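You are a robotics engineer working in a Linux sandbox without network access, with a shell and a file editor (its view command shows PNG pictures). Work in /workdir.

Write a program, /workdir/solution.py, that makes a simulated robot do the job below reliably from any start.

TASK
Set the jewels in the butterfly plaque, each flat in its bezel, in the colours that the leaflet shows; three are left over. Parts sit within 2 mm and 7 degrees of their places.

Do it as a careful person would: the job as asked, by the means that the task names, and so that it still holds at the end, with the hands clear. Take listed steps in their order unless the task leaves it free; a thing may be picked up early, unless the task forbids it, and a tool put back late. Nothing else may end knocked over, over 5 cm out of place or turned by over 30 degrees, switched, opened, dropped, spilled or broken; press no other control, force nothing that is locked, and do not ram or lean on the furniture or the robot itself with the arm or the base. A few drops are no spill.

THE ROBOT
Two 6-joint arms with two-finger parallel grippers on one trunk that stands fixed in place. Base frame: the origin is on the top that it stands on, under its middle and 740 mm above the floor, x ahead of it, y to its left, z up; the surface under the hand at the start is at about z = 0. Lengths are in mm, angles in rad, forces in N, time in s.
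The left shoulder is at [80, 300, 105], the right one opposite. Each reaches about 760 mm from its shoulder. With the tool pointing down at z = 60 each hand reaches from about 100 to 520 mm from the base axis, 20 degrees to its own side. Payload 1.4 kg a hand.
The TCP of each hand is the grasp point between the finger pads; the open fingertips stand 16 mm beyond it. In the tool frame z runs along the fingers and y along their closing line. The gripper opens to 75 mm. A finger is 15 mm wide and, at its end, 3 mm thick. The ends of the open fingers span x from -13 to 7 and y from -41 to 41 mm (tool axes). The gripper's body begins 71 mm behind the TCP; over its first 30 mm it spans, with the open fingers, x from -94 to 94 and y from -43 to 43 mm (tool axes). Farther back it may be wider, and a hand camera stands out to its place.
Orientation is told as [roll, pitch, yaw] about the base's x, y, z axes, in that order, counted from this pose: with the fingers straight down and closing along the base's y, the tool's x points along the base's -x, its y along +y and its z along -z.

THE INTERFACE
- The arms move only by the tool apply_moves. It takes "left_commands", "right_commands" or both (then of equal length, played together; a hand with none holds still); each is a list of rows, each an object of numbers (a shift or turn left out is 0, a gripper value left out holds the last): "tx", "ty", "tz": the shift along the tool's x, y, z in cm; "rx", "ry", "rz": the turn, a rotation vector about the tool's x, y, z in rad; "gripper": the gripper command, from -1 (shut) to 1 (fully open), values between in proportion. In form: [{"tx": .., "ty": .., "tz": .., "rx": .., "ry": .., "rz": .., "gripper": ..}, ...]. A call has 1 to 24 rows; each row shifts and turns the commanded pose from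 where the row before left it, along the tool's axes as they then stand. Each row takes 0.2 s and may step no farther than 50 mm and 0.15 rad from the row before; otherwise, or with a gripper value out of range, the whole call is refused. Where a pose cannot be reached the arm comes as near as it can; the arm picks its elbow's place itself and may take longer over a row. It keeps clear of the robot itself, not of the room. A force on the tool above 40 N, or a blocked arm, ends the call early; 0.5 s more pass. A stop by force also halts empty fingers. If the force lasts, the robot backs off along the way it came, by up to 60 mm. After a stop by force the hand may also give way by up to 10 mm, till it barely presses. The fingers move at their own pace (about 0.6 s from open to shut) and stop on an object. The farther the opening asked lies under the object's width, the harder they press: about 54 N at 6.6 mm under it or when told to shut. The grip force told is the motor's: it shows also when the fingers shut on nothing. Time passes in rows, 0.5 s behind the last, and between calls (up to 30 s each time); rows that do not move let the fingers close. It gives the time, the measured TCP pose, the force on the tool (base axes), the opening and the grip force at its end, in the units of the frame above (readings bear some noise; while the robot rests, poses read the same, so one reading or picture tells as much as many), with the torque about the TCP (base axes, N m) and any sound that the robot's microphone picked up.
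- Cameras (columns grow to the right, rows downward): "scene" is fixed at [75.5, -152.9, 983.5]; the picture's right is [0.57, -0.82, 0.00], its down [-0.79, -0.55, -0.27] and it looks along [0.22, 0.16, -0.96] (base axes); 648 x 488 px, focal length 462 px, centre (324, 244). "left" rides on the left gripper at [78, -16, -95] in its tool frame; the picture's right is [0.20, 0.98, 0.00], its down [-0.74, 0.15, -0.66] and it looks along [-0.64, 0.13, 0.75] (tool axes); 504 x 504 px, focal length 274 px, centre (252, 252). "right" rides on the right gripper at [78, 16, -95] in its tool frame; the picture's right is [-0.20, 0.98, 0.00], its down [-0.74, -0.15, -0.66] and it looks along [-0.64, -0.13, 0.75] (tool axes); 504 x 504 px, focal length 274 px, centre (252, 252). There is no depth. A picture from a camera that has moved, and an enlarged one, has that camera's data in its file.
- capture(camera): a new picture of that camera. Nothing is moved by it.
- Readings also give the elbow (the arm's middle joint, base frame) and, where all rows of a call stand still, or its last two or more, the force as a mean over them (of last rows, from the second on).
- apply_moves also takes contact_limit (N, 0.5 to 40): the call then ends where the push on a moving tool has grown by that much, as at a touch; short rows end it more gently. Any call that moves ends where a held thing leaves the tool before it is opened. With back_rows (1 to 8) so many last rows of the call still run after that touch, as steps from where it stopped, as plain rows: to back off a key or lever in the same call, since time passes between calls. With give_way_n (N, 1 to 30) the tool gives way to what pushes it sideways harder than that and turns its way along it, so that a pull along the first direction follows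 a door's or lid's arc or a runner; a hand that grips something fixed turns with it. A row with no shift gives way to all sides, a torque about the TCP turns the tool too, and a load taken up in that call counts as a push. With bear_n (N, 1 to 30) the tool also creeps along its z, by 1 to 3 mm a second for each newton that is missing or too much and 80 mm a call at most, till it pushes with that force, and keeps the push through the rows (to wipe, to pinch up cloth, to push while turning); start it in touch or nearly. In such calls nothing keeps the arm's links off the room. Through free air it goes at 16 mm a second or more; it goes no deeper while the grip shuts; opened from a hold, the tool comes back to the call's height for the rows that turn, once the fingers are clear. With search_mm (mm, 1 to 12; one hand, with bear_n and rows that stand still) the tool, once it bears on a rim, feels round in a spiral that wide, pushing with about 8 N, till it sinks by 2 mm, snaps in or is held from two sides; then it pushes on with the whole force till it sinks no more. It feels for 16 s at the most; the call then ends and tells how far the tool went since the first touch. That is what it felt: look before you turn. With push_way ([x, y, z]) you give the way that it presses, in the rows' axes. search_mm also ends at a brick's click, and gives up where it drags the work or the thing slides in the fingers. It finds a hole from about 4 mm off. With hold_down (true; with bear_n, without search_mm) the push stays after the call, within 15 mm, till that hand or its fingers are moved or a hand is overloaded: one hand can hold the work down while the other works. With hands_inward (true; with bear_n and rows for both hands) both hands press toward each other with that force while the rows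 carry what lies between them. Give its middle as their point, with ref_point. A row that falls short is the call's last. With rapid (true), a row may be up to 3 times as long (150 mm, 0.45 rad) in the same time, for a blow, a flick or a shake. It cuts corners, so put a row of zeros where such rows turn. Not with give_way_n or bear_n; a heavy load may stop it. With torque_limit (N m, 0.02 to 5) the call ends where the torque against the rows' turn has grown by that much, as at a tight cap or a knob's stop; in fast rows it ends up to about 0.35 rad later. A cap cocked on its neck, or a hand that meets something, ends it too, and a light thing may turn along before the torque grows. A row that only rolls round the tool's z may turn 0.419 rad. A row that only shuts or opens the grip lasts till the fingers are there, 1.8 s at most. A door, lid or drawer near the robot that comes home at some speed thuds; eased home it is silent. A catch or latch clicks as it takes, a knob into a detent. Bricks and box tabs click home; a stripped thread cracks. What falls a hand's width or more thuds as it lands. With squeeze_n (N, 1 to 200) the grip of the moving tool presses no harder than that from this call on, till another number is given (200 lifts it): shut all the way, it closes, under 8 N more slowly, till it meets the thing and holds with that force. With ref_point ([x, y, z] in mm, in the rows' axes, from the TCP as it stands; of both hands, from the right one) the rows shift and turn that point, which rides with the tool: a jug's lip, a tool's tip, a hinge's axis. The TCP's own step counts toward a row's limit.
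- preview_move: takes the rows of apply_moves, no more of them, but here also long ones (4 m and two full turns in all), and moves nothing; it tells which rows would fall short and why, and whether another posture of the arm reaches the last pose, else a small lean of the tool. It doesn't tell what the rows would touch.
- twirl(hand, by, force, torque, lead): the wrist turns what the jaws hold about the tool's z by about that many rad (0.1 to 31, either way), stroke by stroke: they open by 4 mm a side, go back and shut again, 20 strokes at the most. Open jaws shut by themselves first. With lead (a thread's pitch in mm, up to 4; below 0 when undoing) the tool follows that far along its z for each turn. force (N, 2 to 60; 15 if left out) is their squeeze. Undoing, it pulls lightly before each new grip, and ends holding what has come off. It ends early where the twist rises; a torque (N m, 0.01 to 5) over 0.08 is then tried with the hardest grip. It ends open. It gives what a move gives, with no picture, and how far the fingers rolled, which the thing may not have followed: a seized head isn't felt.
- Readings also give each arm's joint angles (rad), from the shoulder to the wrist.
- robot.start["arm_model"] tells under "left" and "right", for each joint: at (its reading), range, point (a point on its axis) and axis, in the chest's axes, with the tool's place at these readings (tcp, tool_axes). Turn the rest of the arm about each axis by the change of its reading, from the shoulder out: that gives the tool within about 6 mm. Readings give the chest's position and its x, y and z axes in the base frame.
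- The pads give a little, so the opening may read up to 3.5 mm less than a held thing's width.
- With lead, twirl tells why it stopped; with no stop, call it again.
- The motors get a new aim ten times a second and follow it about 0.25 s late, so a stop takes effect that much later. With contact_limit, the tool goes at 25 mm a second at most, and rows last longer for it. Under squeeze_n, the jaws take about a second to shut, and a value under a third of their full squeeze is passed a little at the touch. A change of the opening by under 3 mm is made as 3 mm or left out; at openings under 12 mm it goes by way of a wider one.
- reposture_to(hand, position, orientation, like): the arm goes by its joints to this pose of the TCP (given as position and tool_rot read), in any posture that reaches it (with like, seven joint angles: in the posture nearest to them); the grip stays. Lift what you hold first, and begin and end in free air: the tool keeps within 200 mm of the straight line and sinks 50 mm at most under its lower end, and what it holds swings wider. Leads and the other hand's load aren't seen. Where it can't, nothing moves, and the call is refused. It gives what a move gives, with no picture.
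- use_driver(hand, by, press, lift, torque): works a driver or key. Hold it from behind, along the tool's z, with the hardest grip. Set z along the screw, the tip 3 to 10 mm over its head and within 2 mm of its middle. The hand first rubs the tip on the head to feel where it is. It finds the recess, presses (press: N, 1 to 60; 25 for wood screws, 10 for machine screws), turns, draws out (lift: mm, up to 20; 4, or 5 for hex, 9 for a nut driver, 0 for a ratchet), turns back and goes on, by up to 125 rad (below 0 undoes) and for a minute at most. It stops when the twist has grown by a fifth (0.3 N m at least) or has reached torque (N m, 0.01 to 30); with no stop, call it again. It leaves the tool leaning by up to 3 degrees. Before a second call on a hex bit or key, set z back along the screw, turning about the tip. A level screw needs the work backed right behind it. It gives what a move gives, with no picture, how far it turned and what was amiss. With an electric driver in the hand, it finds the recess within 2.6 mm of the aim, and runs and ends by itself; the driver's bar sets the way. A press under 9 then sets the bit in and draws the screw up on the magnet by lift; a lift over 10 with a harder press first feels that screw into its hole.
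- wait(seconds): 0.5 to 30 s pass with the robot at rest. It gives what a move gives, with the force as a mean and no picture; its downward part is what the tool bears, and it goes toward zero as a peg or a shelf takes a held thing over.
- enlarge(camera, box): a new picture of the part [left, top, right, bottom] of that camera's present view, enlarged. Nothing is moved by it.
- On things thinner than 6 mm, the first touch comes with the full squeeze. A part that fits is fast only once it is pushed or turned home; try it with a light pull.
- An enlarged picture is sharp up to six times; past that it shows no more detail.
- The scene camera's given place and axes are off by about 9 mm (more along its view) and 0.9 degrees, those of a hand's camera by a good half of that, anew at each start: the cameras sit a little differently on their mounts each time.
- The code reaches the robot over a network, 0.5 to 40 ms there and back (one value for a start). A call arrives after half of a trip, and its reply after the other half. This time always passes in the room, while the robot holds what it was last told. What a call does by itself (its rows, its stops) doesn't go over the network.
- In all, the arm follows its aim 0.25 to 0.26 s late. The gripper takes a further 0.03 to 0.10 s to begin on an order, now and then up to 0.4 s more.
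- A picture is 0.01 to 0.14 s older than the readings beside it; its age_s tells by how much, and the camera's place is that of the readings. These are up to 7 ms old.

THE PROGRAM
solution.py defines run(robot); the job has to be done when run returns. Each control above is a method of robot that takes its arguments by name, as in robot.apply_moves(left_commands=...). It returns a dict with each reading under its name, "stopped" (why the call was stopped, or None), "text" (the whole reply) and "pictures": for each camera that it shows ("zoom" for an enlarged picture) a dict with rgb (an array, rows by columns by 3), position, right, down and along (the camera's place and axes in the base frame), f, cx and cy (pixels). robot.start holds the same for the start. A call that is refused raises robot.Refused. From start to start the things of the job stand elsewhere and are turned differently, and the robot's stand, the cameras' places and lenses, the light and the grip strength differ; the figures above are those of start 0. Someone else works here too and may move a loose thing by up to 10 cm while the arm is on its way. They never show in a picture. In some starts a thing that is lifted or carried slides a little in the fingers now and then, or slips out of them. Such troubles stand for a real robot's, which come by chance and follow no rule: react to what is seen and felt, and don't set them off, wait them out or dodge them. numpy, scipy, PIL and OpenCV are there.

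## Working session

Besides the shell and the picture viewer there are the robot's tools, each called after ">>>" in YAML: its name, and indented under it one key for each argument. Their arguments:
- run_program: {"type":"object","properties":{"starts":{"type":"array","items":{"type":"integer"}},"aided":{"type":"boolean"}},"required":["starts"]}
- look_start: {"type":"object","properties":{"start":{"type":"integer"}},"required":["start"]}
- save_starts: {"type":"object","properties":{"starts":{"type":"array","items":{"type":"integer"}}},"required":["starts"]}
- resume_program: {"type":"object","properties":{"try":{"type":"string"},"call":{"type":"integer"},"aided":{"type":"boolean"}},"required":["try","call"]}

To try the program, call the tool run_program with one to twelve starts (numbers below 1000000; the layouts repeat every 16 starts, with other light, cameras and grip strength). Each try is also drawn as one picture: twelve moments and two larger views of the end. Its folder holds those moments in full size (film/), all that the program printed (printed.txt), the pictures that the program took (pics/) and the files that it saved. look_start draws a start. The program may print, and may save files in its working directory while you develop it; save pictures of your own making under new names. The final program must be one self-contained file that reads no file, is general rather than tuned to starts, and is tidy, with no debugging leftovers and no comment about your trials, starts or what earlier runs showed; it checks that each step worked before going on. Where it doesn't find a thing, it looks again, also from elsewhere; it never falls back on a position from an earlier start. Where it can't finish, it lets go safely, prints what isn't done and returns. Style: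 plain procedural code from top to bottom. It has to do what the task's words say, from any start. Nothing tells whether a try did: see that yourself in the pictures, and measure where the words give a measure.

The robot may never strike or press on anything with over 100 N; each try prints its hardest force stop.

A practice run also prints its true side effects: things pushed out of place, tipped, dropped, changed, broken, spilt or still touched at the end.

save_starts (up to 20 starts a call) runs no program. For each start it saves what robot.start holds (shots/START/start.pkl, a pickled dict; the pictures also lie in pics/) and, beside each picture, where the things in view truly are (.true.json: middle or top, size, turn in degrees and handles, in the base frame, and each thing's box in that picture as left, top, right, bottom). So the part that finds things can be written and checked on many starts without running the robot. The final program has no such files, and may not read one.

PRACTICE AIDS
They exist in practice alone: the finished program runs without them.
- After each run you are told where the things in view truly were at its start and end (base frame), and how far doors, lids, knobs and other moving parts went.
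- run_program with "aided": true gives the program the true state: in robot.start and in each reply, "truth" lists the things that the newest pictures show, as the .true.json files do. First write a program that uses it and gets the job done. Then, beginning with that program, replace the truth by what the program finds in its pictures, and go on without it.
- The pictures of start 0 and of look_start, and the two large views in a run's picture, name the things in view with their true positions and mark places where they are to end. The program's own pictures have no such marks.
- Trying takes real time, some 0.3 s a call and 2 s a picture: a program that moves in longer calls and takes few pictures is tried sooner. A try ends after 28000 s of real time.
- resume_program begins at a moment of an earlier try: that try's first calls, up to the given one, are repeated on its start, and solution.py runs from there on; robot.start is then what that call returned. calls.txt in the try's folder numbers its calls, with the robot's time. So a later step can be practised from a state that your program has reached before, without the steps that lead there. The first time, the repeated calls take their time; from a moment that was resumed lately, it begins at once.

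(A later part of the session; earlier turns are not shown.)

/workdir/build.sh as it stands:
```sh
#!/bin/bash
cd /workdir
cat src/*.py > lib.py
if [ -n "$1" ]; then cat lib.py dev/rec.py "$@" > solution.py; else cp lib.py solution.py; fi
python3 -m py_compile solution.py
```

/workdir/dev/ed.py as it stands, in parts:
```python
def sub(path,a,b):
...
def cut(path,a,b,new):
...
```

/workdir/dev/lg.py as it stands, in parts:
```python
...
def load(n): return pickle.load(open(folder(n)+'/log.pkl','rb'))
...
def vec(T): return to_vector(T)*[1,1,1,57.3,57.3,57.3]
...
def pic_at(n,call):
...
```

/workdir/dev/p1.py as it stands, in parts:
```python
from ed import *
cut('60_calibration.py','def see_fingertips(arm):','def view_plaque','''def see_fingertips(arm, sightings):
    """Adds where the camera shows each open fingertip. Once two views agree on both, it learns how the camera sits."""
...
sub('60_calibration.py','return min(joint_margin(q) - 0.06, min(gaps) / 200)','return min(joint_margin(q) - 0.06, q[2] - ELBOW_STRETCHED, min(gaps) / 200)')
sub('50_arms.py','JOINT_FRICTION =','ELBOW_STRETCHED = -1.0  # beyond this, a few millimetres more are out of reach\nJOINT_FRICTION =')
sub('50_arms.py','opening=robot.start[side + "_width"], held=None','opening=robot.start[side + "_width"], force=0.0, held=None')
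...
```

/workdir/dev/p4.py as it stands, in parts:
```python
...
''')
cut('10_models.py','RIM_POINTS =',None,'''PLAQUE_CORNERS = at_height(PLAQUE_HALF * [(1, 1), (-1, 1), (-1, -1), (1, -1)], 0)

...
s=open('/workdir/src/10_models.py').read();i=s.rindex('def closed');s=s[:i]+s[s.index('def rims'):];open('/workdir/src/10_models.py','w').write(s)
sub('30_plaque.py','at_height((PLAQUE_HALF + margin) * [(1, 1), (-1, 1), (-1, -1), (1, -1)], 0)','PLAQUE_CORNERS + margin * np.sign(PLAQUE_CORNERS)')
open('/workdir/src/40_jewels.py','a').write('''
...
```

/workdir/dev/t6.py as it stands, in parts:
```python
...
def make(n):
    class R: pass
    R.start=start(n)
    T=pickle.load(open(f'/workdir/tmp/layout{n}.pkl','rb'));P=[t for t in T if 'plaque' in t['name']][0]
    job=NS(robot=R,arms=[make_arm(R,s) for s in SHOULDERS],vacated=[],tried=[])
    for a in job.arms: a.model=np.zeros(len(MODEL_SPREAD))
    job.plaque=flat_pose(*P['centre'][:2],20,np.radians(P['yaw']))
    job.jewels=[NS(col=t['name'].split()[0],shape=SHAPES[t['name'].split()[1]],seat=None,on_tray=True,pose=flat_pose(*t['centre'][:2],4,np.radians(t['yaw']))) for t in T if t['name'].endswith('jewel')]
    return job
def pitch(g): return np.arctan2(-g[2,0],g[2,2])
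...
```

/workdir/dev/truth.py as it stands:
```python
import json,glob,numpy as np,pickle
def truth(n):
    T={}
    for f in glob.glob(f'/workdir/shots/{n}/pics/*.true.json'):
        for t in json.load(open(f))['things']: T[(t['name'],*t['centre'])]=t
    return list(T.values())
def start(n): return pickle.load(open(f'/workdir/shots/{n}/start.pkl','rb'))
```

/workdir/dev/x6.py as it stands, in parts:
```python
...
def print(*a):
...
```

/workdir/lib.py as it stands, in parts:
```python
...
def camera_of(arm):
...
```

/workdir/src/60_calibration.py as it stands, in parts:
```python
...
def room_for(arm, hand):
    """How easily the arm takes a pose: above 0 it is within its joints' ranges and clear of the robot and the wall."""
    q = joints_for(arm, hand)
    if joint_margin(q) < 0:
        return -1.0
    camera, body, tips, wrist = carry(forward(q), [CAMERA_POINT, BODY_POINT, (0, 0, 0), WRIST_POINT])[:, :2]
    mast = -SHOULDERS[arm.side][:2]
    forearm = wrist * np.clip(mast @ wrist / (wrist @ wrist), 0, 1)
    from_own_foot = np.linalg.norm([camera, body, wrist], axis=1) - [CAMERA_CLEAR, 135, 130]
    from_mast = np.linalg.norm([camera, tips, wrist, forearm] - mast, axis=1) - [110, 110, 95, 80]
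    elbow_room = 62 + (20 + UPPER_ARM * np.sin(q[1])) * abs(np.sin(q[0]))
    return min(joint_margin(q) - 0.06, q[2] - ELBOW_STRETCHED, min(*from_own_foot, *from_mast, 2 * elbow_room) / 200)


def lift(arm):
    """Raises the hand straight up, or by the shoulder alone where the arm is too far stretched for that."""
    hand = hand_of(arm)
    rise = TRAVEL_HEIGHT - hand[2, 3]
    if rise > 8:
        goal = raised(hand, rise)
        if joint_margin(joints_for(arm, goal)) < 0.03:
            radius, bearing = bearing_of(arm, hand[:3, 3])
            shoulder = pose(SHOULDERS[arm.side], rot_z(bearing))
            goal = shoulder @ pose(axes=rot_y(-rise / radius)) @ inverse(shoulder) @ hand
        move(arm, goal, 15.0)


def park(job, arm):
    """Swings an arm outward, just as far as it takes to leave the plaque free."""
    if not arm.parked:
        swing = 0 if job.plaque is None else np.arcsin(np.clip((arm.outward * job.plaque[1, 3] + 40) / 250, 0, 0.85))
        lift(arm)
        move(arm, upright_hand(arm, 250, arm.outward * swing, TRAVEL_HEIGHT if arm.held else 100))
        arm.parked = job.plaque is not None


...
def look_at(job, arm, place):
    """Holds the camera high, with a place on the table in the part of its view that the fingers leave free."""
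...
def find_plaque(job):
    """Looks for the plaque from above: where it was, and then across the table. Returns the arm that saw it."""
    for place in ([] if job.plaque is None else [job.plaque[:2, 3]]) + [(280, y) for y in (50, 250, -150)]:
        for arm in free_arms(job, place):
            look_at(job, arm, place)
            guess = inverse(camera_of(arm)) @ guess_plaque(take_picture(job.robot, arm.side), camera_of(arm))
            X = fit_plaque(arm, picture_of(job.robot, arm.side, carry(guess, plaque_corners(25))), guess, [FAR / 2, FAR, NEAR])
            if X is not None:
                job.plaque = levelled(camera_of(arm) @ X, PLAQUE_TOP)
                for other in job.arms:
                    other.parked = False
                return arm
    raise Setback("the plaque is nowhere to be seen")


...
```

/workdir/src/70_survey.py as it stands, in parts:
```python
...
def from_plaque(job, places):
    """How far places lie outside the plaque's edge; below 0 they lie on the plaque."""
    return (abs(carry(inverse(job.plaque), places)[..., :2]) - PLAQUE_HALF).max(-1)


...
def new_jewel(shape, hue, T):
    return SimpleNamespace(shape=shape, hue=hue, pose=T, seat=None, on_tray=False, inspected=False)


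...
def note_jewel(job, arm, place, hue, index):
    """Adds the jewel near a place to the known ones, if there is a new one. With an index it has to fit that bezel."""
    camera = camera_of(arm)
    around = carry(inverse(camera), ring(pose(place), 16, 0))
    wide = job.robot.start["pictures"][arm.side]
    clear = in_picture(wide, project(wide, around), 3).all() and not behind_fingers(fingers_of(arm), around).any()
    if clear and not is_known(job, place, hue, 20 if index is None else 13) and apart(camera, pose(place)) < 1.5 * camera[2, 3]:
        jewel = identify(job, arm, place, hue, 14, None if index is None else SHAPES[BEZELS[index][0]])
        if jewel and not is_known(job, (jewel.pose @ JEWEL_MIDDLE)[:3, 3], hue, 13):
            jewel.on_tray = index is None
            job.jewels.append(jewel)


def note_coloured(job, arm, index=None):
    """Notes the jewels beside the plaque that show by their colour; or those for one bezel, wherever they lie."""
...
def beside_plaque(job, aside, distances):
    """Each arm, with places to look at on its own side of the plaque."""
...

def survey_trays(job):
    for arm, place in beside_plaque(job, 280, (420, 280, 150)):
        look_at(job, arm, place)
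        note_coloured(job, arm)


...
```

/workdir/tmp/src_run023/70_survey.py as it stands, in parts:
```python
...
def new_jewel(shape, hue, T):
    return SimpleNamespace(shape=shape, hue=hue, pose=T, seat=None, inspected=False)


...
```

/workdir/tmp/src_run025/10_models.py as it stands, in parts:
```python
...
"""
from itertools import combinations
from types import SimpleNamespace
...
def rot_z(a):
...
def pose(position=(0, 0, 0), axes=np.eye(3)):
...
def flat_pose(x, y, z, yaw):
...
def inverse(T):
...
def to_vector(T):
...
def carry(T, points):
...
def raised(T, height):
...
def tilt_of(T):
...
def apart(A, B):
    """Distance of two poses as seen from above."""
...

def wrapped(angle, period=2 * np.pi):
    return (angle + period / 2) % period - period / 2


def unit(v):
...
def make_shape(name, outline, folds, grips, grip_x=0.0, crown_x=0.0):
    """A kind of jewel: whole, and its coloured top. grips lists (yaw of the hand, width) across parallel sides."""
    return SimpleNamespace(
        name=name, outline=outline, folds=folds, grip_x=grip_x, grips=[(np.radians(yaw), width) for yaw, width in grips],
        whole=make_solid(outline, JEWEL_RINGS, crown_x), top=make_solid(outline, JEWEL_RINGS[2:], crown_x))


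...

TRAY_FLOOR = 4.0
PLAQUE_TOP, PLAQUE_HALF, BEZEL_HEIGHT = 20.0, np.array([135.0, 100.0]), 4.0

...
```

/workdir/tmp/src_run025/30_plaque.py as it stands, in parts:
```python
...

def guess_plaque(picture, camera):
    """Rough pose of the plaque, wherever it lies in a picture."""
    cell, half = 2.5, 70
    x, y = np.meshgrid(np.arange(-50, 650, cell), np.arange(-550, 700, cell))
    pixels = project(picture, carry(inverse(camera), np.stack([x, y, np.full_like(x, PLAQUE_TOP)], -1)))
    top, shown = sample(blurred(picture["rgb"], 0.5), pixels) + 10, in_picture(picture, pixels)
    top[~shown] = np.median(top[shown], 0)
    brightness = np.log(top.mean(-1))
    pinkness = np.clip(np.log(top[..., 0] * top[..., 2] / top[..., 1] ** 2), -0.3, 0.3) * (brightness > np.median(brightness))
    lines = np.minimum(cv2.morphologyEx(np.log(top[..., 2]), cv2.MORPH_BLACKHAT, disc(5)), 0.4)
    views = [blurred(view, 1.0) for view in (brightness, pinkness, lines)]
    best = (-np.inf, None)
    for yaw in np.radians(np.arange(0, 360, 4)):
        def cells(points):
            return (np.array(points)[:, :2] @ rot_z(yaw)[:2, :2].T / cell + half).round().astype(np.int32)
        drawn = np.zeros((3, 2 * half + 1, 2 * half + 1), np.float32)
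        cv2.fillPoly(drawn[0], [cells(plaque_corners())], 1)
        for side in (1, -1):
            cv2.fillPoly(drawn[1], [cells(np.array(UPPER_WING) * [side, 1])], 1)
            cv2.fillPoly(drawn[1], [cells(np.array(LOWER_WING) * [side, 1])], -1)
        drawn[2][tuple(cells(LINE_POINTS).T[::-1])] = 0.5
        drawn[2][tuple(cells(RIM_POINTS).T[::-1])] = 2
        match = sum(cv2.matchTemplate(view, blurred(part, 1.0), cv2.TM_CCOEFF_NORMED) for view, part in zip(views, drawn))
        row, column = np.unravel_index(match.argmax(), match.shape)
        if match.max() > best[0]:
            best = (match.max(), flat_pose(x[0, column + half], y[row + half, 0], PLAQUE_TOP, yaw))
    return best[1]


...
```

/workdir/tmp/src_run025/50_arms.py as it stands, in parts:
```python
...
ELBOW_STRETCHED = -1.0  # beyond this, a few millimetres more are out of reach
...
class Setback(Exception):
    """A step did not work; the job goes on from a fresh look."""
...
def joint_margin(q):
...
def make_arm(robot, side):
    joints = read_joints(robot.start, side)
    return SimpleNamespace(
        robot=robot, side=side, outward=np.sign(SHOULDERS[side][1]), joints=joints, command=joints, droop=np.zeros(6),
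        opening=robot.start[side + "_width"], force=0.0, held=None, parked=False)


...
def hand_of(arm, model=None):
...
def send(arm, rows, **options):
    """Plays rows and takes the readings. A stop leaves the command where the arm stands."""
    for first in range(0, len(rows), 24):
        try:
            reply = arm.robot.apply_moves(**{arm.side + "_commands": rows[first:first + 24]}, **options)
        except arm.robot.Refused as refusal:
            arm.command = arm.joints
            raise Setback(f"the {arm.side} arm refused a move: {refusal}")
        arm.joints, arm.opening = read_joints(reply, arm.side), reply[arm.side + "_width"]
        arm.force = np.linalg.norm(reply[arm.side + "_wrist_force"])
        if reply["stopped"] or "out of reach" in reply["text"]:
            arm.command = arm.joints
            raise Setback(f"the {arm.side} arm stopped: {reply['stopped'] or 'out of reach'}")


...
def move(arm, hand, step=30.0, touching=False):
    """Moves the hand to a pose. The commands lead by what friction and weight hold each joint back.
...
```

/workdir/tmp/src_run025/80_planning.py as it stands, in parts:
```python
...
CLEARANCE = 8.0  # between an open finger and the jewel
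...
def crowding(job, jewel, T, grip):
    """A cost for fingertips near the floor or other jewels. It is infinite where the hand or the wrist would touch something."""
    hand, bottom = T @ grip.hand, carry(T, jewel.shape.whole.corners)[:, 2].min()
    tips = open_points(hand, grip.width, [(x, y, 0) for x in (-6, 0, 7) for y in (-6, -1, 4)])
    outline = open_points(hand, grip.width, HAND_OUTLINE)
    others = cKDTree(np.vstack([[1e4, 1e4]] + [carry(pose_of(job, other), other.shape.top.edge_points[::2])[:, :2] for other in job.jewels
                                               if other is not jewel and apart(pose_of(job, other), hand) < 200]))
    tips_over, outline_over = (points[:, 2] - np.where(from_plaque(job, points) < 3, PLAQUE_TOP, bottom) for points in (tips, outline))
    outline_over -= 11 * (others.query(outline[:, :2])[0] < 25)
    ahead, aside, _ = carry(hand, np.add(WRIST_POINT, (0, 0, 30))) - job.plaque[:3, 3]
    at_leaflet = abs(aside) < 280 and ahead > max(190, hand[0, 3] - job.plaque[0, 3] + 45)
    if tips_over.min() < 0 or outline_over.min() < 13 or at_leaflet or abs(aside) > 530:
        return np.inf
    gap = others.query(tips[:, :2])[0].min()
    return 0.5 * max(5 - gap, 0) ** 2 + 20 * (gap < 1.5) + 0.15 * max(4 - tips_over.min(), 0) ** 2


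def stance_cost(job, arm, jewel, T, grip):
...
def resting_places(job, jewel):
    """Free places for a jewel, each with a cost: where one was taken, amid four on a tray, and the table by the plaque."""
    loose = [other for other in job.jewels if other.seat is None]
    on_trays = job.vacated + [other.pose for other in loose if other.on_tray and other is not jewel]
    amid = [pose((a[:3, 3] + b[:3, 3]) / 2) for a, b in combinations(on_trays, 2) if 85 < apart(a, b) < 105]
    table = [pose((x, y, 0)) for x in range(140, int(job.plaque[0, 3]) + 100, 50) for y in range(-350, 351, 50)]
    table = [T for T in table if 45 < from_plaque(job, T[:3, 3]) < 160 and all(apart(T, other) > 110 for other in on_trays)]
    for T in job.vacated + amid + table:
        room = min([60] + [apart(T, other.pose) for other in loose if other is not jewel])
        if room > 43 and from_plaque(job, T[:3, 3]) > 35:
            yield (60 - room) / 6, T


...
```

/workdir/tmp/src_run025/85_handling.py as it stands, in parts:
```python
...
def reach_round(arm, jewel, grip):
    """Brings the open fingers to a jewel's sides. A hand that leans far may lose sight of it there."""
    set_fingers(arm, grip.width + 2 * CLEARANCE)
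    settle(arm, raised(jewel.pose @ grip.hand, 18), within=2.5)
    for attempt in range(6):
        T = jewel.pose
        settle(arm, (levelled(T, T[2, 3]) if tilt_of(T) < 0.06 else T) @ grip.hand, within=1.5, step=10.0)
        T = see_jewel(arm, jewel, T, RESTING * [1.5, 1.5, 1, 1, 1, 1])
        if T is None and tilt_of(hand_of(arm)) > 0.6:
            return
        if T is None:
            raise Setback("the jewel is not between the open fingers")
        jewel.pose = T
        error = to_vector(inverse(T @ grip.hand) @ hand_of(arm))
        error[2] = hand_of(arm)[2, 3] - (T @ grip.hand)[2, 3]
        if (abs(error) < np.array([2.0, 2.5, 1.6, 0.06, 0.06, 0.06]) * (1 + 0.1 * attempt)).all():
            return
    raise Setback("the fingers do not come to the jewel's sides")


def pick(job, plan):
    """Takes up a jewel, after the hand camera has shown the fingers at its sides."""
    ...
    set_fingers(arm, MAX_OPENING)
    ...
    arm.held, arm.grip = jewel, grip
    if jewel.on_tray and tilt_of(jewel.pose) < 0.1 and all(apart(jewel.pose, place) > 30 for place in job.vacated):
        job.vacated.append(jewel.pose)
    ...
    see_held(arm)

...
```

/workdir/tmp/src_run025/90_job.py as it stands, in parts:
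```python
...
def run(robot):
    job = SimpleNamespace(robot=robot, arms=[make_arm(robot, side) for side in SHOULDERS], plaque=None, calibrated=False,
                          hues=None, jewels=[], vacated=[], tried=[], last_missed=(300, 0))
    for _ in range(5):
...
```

View /workdir/tmp/a.png

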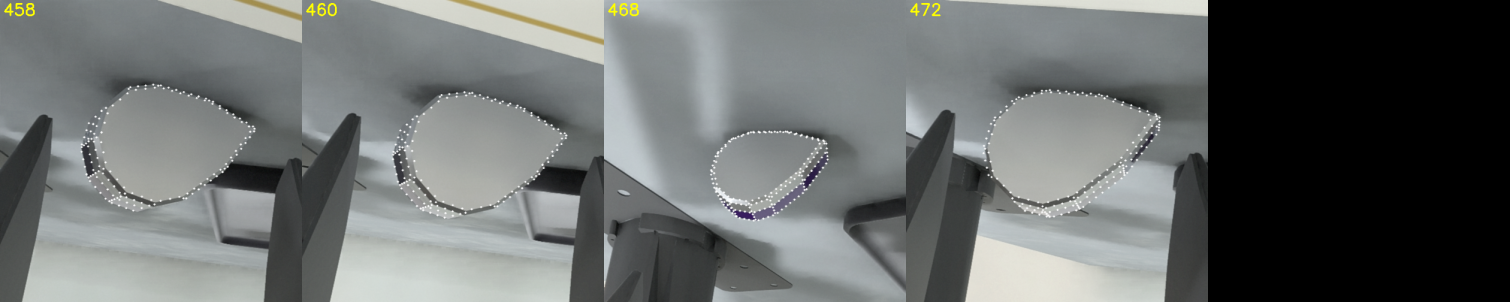

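```bash
cd /workdir/dev && cat > e.py <<'E'
from ed import *
sub('10_models.py','from itertools import combinations','from itertools import combinations, permutations')
sub('10_models.py','''TRAY_FLOOR = 4.0
''','''TRAY_FLOOR, TRAY_RIM, TRAY_HALF = 4.0, 9.0, np.array([145.0, 82.5])
TRAY_GRID = np.array([(x, y, 0.0) for x in (-99, -33, 33, 99) for y in (-34, 34)])  # where the jewels are laid out
''')
sub('10_models.py','''def wrapped(''','''def beyond_edge(T, half, places):
    """How far places lie outside a rectangle at the pose T; below 0 they lie inside."""
    return (abs(carry(inverse(T), places)[..., :2]) - half).max(-1)


def wrapped(''')
sub('70_survey.py','''    """How far places lie outside the plaque's edge; below 0 they lie on the plaque."""
    return (abs(carry(inverse(job.plaque), places)[..., :2]) - PLAQUE_HALF).max(-1)
''','''    return beyond_edge(job.plaque, PLAQUE_HALF, places)


def from_trays(job, places):
    return np.min([np.full(np.shape(places)[:-1], np.inf)] + [beyond_edge(tray, TRAY_HALF, places) for tray in job.trays], 0)
''')
sub('70_survey.py','seat=None, on_tray=False, inspected','seat=None, inspected')
sub('70_survey.py','''            jewel.on_tray = index is None
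''','')
sub('70_survey.py','''def survey_trays(job):
    for arm, place in beside_plaque(job, 280, (420, 280, 150)):
        look_at(job, arm, place)
        note_coloured(job, arm)
''','''def locate_trays(job):
    """Tells the trays by the grid that the jewels form. A known tray keeps its place while a jewel lies on its grid."""
    places = np.array([carry(jewel.pose, [jewel.shape.outline[:, 0].max() + jewel.shape.outline[:, 0].min(), 0, 0] * np.array(0.5))
                       for jewel in job.jewels if jewel.seat is None]).reshape(-1, 3)

    def on_grid(tray):
        return places[(np.linalg.norm(places[:, None, :2] - carry(tray, TRAY_GRID)[:, :2], axis=-1) < 11).any(1)]

    job.trays = [tray for tray in job.trays if len(on_grid(tray))]
    for a, b in permutations(places, 2):
        tray = flat_pose(*(a + b)[:2] / 2, 0, np.arctan2(b[1] - a[1], b[0] - a[0])) @ pose((0, TRAY_GRID[1, 1], 0))
        if abs(np.linalg.norm(b - a) - np.ptp(TRAY_GRID[:, 0])) < 9 and len(on_grid(tray)) >= 5:
            job.trays = [other for other in job.trays if apart(other, tray) > 160]
            job.trays.append(raised(tray, np.median(on_grid(tray)[:, 2]) - TRAY_FLOOR))


def survey_trays(job):
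    for arm, place in beside_plaque(job, 280, (420, 280, 150)):
        look_at(job, arm, place)
        note_coloured(job, arm)
    locate_trays(job)
''')
sub('70_survey.py','''np.array([carry(jewel.pose, [jewel.shape.outline[:, 0].max() + jewel.shape.outline[:, 0].min(), 0, 0] * np.array(0.5))
                       for jewel in job.jewels if jewel.seat is None]).reshape(-1, 3)''','''np.reshape([carry(jewel.pose, jewel.shape.middle) for jewel in job.jewels if jewel.seat is None], (-1, 3))''')
sub('10_models.py','''        name=name, outline=outline, folds=folds, grip_x=grip_x, grips=[(np.radians(yaw), width) for yaw, width in grips],
''','''        name=name, outline=outline, folds=folds, middle=np.r_[(outline.min(0) + outline.max(0)) / 2, 0],
        grip_x=grip_x, grips=[(np.radians(yaw), width) for yaw, width in grips],
''')
sub('80_planning.py','''    gap = others.query(tips[:, :2])[0].min()
    return 0.5 * max(5 - gap, 0) ** 2 + 20 * (gap < 1.5) + 0.15 * max(4 - tips_over.min(), 0) ** 2
''','''    gap = others.query(tips[:, :2])[0].min()
    at_rim = (abs(from_trays(job, tips) + 1.5) < 6) & (tips[:, 2] < TRAY_RIM + 3)
    return 0.5 * max(5 - gap, 0) ** 2 + 20 * (gap < 1.5) + 20 * at_rim.any() + 0.15 * max(4 - tips_over.min(), 0) ** 2
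''')
sub('80_planning.py','"""A cost for fingertips near the floor or other jewels. It is infinite where the hand or the wrist would touch something."""','"""A cost for fingertips near the floor, a tray\'s rim or other jewels. It is infinite where the hand would touch."""')
cut('80_planning.py','''    on_trays = job.vacated +''','''    for T in job.vacated + amid''','''    amid = [tray @ pose((x, 0, TRAY_FLOOR)) for tray in job.trays for x in (-66, 0, 66)]
    table = [(x, y, 0) for x in range(140, int(job.plaque[0, 3]) + 100, 50) for y in range(-350, 351, 50)]
    table = [pose(place) for place in table if 45 < from_plaque(job, place) < 160 and from_trays(job, place) > 40]
''')
sub('85_handling.py','if jewel.on_tray and tilt_of(jewel.pose) < 0.1 and all(apart(jewel.pose, place) > 30 for place in job.vacated):','''on_tray = from_trays(job, jewel.pose[:3, 3]) < -30 and tilt_of(jewel.pose) < 0.1
    if on_tray and all(apart(jewel.pose, place) > 30 for place in job.vacated):''')
sub('90_job.py','jewels=[], vacated=[]','jewels=[], trays=[], vacated=[]')
sub('85_handling.py','''        if T is None and tilt_of(hand_of(arm)) > 0.6:
            return
        if T is None:
            raise Setback("the jewel is not between the open fingers")
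''','''        if T is None or apart(T, jewel.pose) > CLEARANCE or np.linalg.norm(to_vector(inverse(T) @ jewel.pose)[3:]) > 0.25:
            if tilt_of(hand_of(arm)) > 0.6:
                return
            raise Setback("the jewel is not between the open fingers")
''')
sub('60_calibration.py','''    elbow_room =''','''    from_other_foot = np.linalg.norm([camera, body, wrist] - mast * [0, 2], axis=1) - [130, 150, 150]
    elbow_room =''')
sub('60_calibration.py','''    return min(joint_margin(q) - 0.06, q[2] - ELBOW_STRETCHED, min(*from_own_foot, *from_mast, 2 * elbow_room) / 200)
''','''    gap = min(*from_own_foot, *from_other_foot, *from_mast, 2 * elbow_room)
    return min(joint_margin(q) - 0.06, q[2] - ELBOW_STRETCHED, gap / 200)
''')
sub('60_calibration.py','''def park(job, arm):''','''def back_off(arm):
    """Frees a raised hand that has come too near the robot. It tries the way to the table's middle first."""
    for turn in (0, 1, -1, 2, -2):
        hand = hand_of(arm)
        way = rot_z(turn) @ unit(([300, 0, 0] - hand[:3, 3]) * [1, 1, 0])
        with suppress(Setback):
            return move(arm, pose(40 * way + [0, 0, 5]) @ hand, 10.0)


def park(job, arm):''')
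sub('10_models.py','from itertools','from contextlib import suppress\nfrom itertools')
sub('50_arms.py','held=None, parked=False)','held=None, parked=False, blocked=False)')
sub('50_arms.py','''            arm.command = arm.joints
            raise Setback(f"the {arm.side} arm stopped''','''            arm.command, arm.blocked = arm.joints, not reply["stopped"]
            raise Setback(f"the {arm.side} arm stopped''')
sub('90_job.py','''        lift(arm)
        if not arm.held:''','''        try:
            lift(arm)
        finally:
            if arm.blocked:
                back_off(arm)
                arm.blocked = False
        if not arm.held:''')
E
python e.py && cd .. && ./build.sh && cd dev && sed -i 's/vacated=\[\],tried=\[\])/vacated=[],tried=[],trays=[])/; s/^    return job$/    locate_trays(job);return job/' t6.py && python - <<'E'
from t6 import *
for n in range(16):
    job=make(n);T=pickle.load(open(f'/workdir/tmp/layout{n}.pkl','rb'))
    print(n,len(job.jewels),[vec(t)[[0,1,2,5]].round().tolist() for t in job.trays],[(t['centre'][:2],t['yaw']) for t in T if 'tray' in t['name']])
E
```

```text
0 15 [[300.0, -190.0, 0.0, -174.0], [303.0, 386.0, 0.0, 167.0]] [([303.0, 386.0], -102.0), ([297.0, -192.0], -85.0)]
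1 14 [[299.0, -291.0, 0.0, -159.0], [334.0, 311.0, 0.0, -172.0]] [([334.0, 310.0], -82.0)]
2 14 [[305.0, -198.0, 0.0, 173.0], [353.0, 295.0, 0.0, -170.0]] [([353.0, 295.0], -80.0)]
3 15 [[293.0, -206.0, 0.0, 178.0], [284.0, 307.0, 0.0, -179.0]] [([284.0, 307.0], -89.0)]
4 15 [[300.0, -263.0, 0.0, 169.0], [302.0, 288.0, 0.0, -163.0]] []
5 15 [[294.0, -267.0, 0.0, 178.0], [303.0, 243.0, 0.0, -163.0]] []
6 14 [[265.0, -80.0, 0.0, 160.0], [306.0, 478.0, 0.0, 0.0]] [([306.0, 479.0], -90.0)]
7 15 [[286.0, -248.0, 0.0, 180.0], [290.0, 310.0, 0.0, -151.0]] []
8 15 [[341.0, -30.0, 0.0, 176.0], [267.0, 489.0, 0.0, 166.0]] [([266.0, 489.0], -104.0)]
9 15 [[293.0, -249.0, 0.0, 175.0], [281.0, 263.0, 0.0, 164.0]] []
10 15 [[372.0, -226.0, 0.0, 175.0], [331.0, 256.0, 0.0, -176.0]] []
11 15 [[286.0, -175.0, 0.0, -173.0], [336.0, 413.0, 0.0, 163.0]] [([336.0, 413.0], -107.0)]
12 14 [[450.0, -365.0, 0.0, -177.0], [340.0, 212.0, 0.0, 178.0]] [([446.0, -366.0], -88.0), ([340.0, 212.0], -92.0)]
13 14 [[243.0, -71.0, 0.0, -160.0], [306.0, 481.0, 0.0, -9.0]] [([306.0, 481.0], -99.0)]
14 15 [[324.0, -371.0, 0.0, -177.0], [273.0, 173.0, 0.0, -170.0]] [([321.0, -373.0], -88.0)]
15 14 [[304.0, -55.0, 0.0, -163.0], [271.0, 501.0, 0.0, -8.0]] [([271.0, 501.0], -98.0)]
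```

```bash
cd /workdir; cd dev && python tr.py 25/2 0 26 | cut -c1-120 | head -30
```

```text
0 CALIBRATE  the plaque is nowhere to be seen
0   move r [ 310. -300.  100.] err [ 2.4  0.5 -0.9] [ 0.   0.3 -0.1] droop [-0. -5.  4. -1.  0.  2.] F [0. 0. 0.]
1   move l [227.4 109.8 201.1] err [ 1.7 -0.1 -1.1] [-0.1  0.3 -0.3] droop [-1. -2.  1. -0.  2.  3.] F [ 1. -1.  1.]
4   move l [310. 300. 100.] err [0.7 1.5 0.6] [0.6 0.  0.5] droop [-1. -3.  2. -1. -0.  1.] F [-0. -0.  0.]
5   move r [207.2 -65.8 243.8] err [ 1.5 -0.4 -0.2] [0.  0.3 0.4] droop [ 1. -7.  6. -2. -2. -1.] F [ 0.  0. -1.]
8   move r [ 310. -300.  100.] err [-1.7 -3.6 -0.2] [-0.7  0.  -0.2] droop [ 3. -5.  3. -1.  1. -2.] F [1. 0. 0.]
9   move l [265.  253.4 122.2] err [ 1.2 -0.8 -0.4] [ 0.  -0.2 -0.1] droop [-1. -3.  2.  0. -0.  1.] F [ 1.  2. -1.]
12   move l [310. 300. 100.] err [-1.7  1.2  0.2] [ 0.   0.2 -0.3] droop [-2. -2. -2. -1. -0.  3.] F [-2.  0. -1.]
13   move r [172.9 -17.7 294. ] err [-2.6  1.2 -1.9] [ 0.8 -0.1 -0.4] droop [ 3. -3. -2.  2. -4.  1.] F [ 1. -1. -1.]
16   move l [310. 300. 100.] err [-0.   0.   0.1] [0.  0.1 0. ] droop [-2. -3. -1. -1. -0.  3.] F [ 1.  1. -0.]
17   move r [ 248.5 -171.5  154.9] err [ 3.3 -2.1  0.6] [-0.6 -0.3  0.1] droop [ 4. -3. -1.  3. -1. -1.] F [ 0. -0.  1.]
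20   move r [ 310. -300.  100.] err [-1.1 -0.2  0. ] [-0.1 -0.1 -0.1] droop [ 4. -2. -2.  3. -1. -1.] F [0. 0. 0.]
21   move l [189.5  35.1 277.2] err [-2.8 -2.2  1.5] [-0.8  0.   0.5] droop [-0. -5.  3. -5.  3. -0.] F [-1. -0. -2.]
24 fingers 75.0 -> 75.0 
25 fingers 75.0 -> 75.0 
26 CALIBRATE  
26   move r [ 310. -300.  100.] err [-2.2  0.1 -1.3] [0.1 0.4 0.2] droop [ 4. -1. -4.  3. -1. -3.] F [-1. -1. -0.]
```

View /workdir/tmp/a.png

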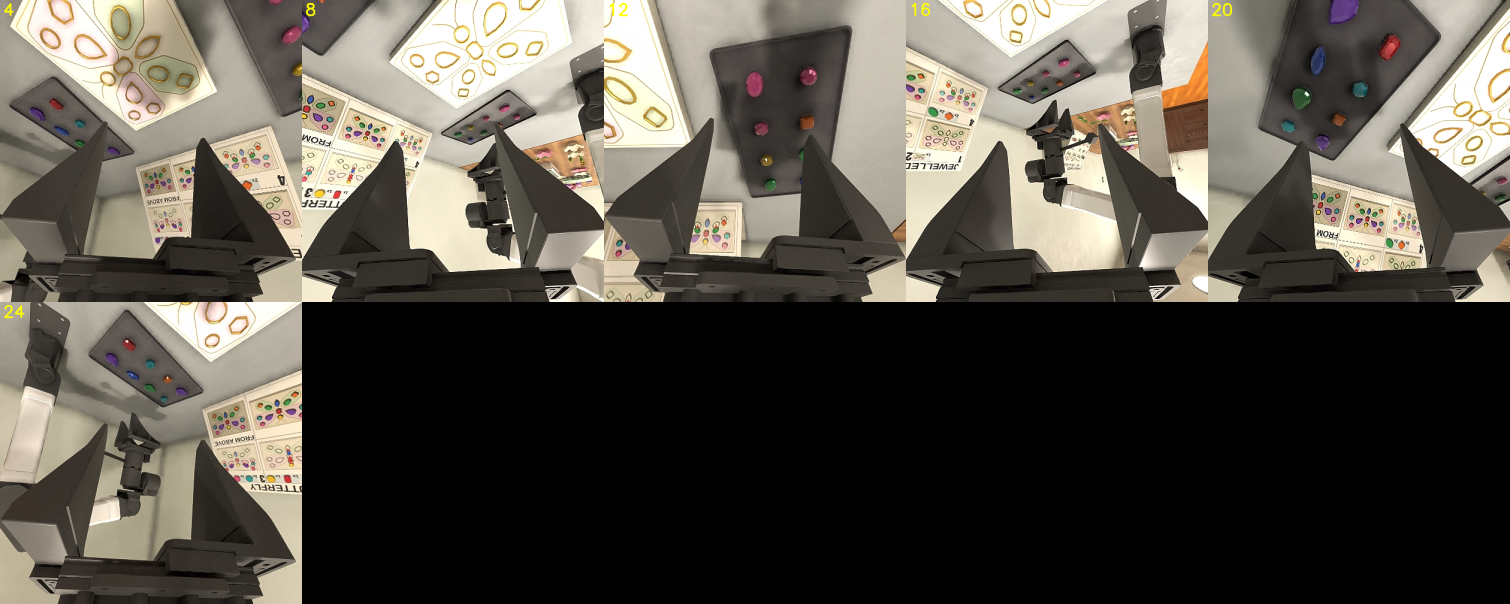

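```bash
cd /workdir/dev && cat > t32.py <<'E'
from lg import *
import os,re
NS=SimpleNamespace
# first-look reliability over all logged runs
for f in sorted(glob.glob('/workdir/runs/0[2-9]*_start*/log.pkl')):
    r,s=re.search(r'(\d+)_start(\d+)',f).groups();n=f'{int(r)}/{s}'
    if int(r)<int(sys.argv[1]): continue
    L=pickle.load(open(f,'rb'));fp=[e for e in L if e['kind']=='find_plaque'][0];out=[]
    cal=[e for e in L if e['kind']=='calibrate' and 'after' in e]
    P=cal[0]['after'][0]['plaque']
    for e in L:
        if e['kind']=='fit_plaque' and e['call']<=fp.get('end',24):
            A=NS(**e['args'][0]);G=camera_of(A)@e['args'][2]
            out.append((e['call'],vec(inverse(P)@G)[[0,1,5]].round().astype(int).tolist(),e['result'] is not None))
    if len(out)>1: print(n,out)
    else: print(n,out[0][1],end='; ')
E
python t32.py 20
```

```text
20/124 [21, -15, -2]; 20/136 [-27, -7, 4]; 20/140 [23, -20, -2]; 20/145 [-45, -47, 3]; 20/28 [(4, [45, 562, -78], False), (8, [-3, 9, -2], True)]
20/30 [-16, 6, 2]; 20/32 [14, -16, -1]; 20/35 [-13, -20, 0]; 20/39 [-6, 13, -3]; 20/45 [14, -6, 1]; Traceback (most recent call last):
  File "/workdir/dev/t32.py", line 8, in <module>
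    L=pickle.load(open(f,'rb'));fp=[e for e in L if e['kind']=='find_plaque'][0];out=[]
                                   ~~~~~~~~~~~~~~~~~~~~~~~~~~~~~~~~~~~~~~~~~~^^^
IndexError: list index out of range
```

```bash
cd /workdir/dev && sed -i "s/;fp=\[e for e in L if e\['kind'\]=='find_plaque'\]\[0\];out=\[\]/;fp=[e for e in L if e['kind']=='find_plaque'];out=[]\n    if not fp: continue\n    fp=fp[0]/" t32.py && python t32.py 21
```

```text
22/140 [20, -18, -2]; 22/2 [(4, [-148, -440, 136], False), (8, [21, 354, -132], False), (12, [-156, 340, 32], False), (16, [35, 258, 60], False), (20, [68, -417, 160], False), (24, [84, -207, 140], False)]
22/39 [-7, 13, -3]; 22/45 [13, -9, 1]; 22/5 [-14, -25, 0]; 22/9 [-26, 22, 3]; 23/0 [8, -14, -1]; 23/12 [34, -16, -2]; 23/3 [-23, -26, 0]; 23/6 [8, 15, 2]; 24/1 [-43, -46, -1]; 24/13 [(4, [-266, 76, 161], False), (8, [39, -24, 5], True)]
24/14 [0, 25, 0]; 24/4 [1, -16, -4]; 24/7 [-7, 8, -3]; 24/8 [-26, 1, 0]; 25/10 [15, -21, -2]; 25/14 [0, 25, 0]; 25/15 [19, -24, -2]; 25/2 [(4, [-170, -435, 71], False), (8, [25, 355, -61], False), (12, [-222, 383, -137], False), (16, [66, 244, 87], False), (20, [81, -398, 127], False), (24, [96, -199, 75], False)]
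25/7 [-5, 7, -3]; 25/8 [-26, 1, 0]; 26/33 [-50, -52, -1]; 26/34 [-4, -12, -1]; 26/36 [5, -18, -4]; 26/37 [-19, -19, 0]; 26/38 [19, 23, 1]; 26/40 [-27, 9, 1]; 26/41 [42, 10, 4]; 26/42 [23, -32, -2]; 26/43 [0, 33, 1]; 26/44 [27, -20, -2]; 
```

```bash
cd /workdir/dev && cat > e.py <<'E'
from ed import *
sub('30_plaque.py','''def guess_plaque(picture, camera):
    """Rough pose of the plaque, wherever it lies in a picture."""
    cell, half = 2.5, 70
    x, y = np.meshgrid(np.arange(-50, 650, cell), np.arange(-550, 700, cell))
''','''def guess_plaque(picture, camera, place):
    """Rough pose of the plaque, if it lies within some 200 mm of a place."""
    cell, half = 2.5, 70
    x, y = np.meshgrid(place[0] + np.arange(-350, 350, cell), place[1] + np.arange(-390, 390, cell))
''')
sub('60_calibration.py','camera_of(arm))\n            X = fit_plaque','camera_of(arm), place)\n            X = fit_plaque')
E
python e.py && cd .. && ./build.sh && cd dev && cat > t33.py <<'E'
from lg import *
import os,re
NS=SimpleNamespace
seen=set()
for f in sorted(glob.glob('/workdir/runs/0[2-9]*_start*/log.pkl')):
    r,s=re.search(r'(\d+)_start(\d+)',f).groups();n=f'{int(r)}/{s}'
    if s in seen: continue
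    L=pickle.load(open(f,'rb'));fp=[e for e in L if e['kind']=='find_plaque'];out=[]
    if not fp: continue
    seen.add(s);fp=fp[0]
    P=[e for e in L if e['kind']=='calibrate' and 'after' in e][0]['after'][0]['plaque']
    for e,place in zip([e for e in L if e['kind']=='fit_plaque' and e['call']<=fp.get('end',24)],[(280,y) for y in(50,50,250,250,-150,-150)]):
        A=NS(**e['args'][0]);G=guess_plaque(pic_at(n,e['call']-1),camera_of(A),place)
        out.append(vec(inverse(P)@G)[[0,1,5]].round().astype(int).tolist())
    print(n,*out,end='; ',flush=True);load.cache_clear()
E
python t33.py
```

```text
20/124 [21, -15, -2]; 20/136 [-28, -4, 4]; 20/140 [23, -20, -2]; 20/145 [-45, -47, 3]; 20/28 [20, -14, -2] [-3, 9, -2]; 20/30 [-16, 6, 2]; 20/32 [14, -16, -1]; 20/35 [-13, -20, 0]; 20/39 [-6, 13, -3]; 20/45 [14, -6, 1]; 22/2 [-2, -11, 0] [1, -14, -4] [11, -11, 0] [30, -57, -32] [-9, -26, -112] [-86, 44, 172]; 22/5 [-14, -25, 0]; 22/9 [-26, 22, 3]; 23/0 [8, -14, -1]; 23/12 [34, -16, -2]; 23/3 [-23, -26, 0]; 23/6 [8, 15, 2]; 24/1 [-45, -46, -1]; 24/13 [15, -17, 1] [39, -24, 5]; 24/14 [0, 25, 0]; 24/4 [1, -16, -4]; 24/7 [-7, 8, -3]; 24/8 [-26, 1, 0]; 25/10 [15, -21, -2]; 25/15 [19, -24, -2]; 26/33 [-50, -52, -1]; 26/34 [-2, -12, -1]; 26/36 [5, -18, -4]; 26/37 [-19, -19, 0]; 26/38 [19, 23, 1]; 26/40 [-27, 9, 1]; 26/41 [42, 10, 4]; 26/42 [23, -32, -2]; 26/43 [0, 33, 1]; 26/44 [27, -20, -2]; 
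```

```bash
cd /workdir && ./build.sh dev/x0.py && cd dev && timeout 500 python t6.py 1 3 12 15
```

```text
1 r1.7/-1 r3.4/-2 l1.1/0 r1.1/0 r2.3/-2 l1.5/0 l1.0/0 r1.2/0 r3.0/1 r1.3/0 l1.3/0 l1.9/-1 l1.5/0 0
3 r1.6/0 r1.3/0 l1.0/0 r3.1/-3 r1.1/0 l0.9/0 l2.3/1 RELAY(r/0 0.0>2.4 1s) r1.8/0 l1.1/0 r1.0/0 l0.9/0 l1.2/0 1
12 r1.1/0 r1.0/0 l1.4/0 r1.1/0 r2.7/-2 l1.0/0 l2.0/0 r1.5/0 RELAY(r/-2 0.0>1.4 1s) r1.4/0 l4.1/-4 l1.7/0 l2.5/-2 1
15 l1.9/0 l1.3/0 l0.9/0 l1.8/0 l3.1/-3 l4.3/4 l1.0/0 l2.9/1 l2.0/0 l0.9/0 l1.4/0 l1.3/0 l1.1/0 1
```

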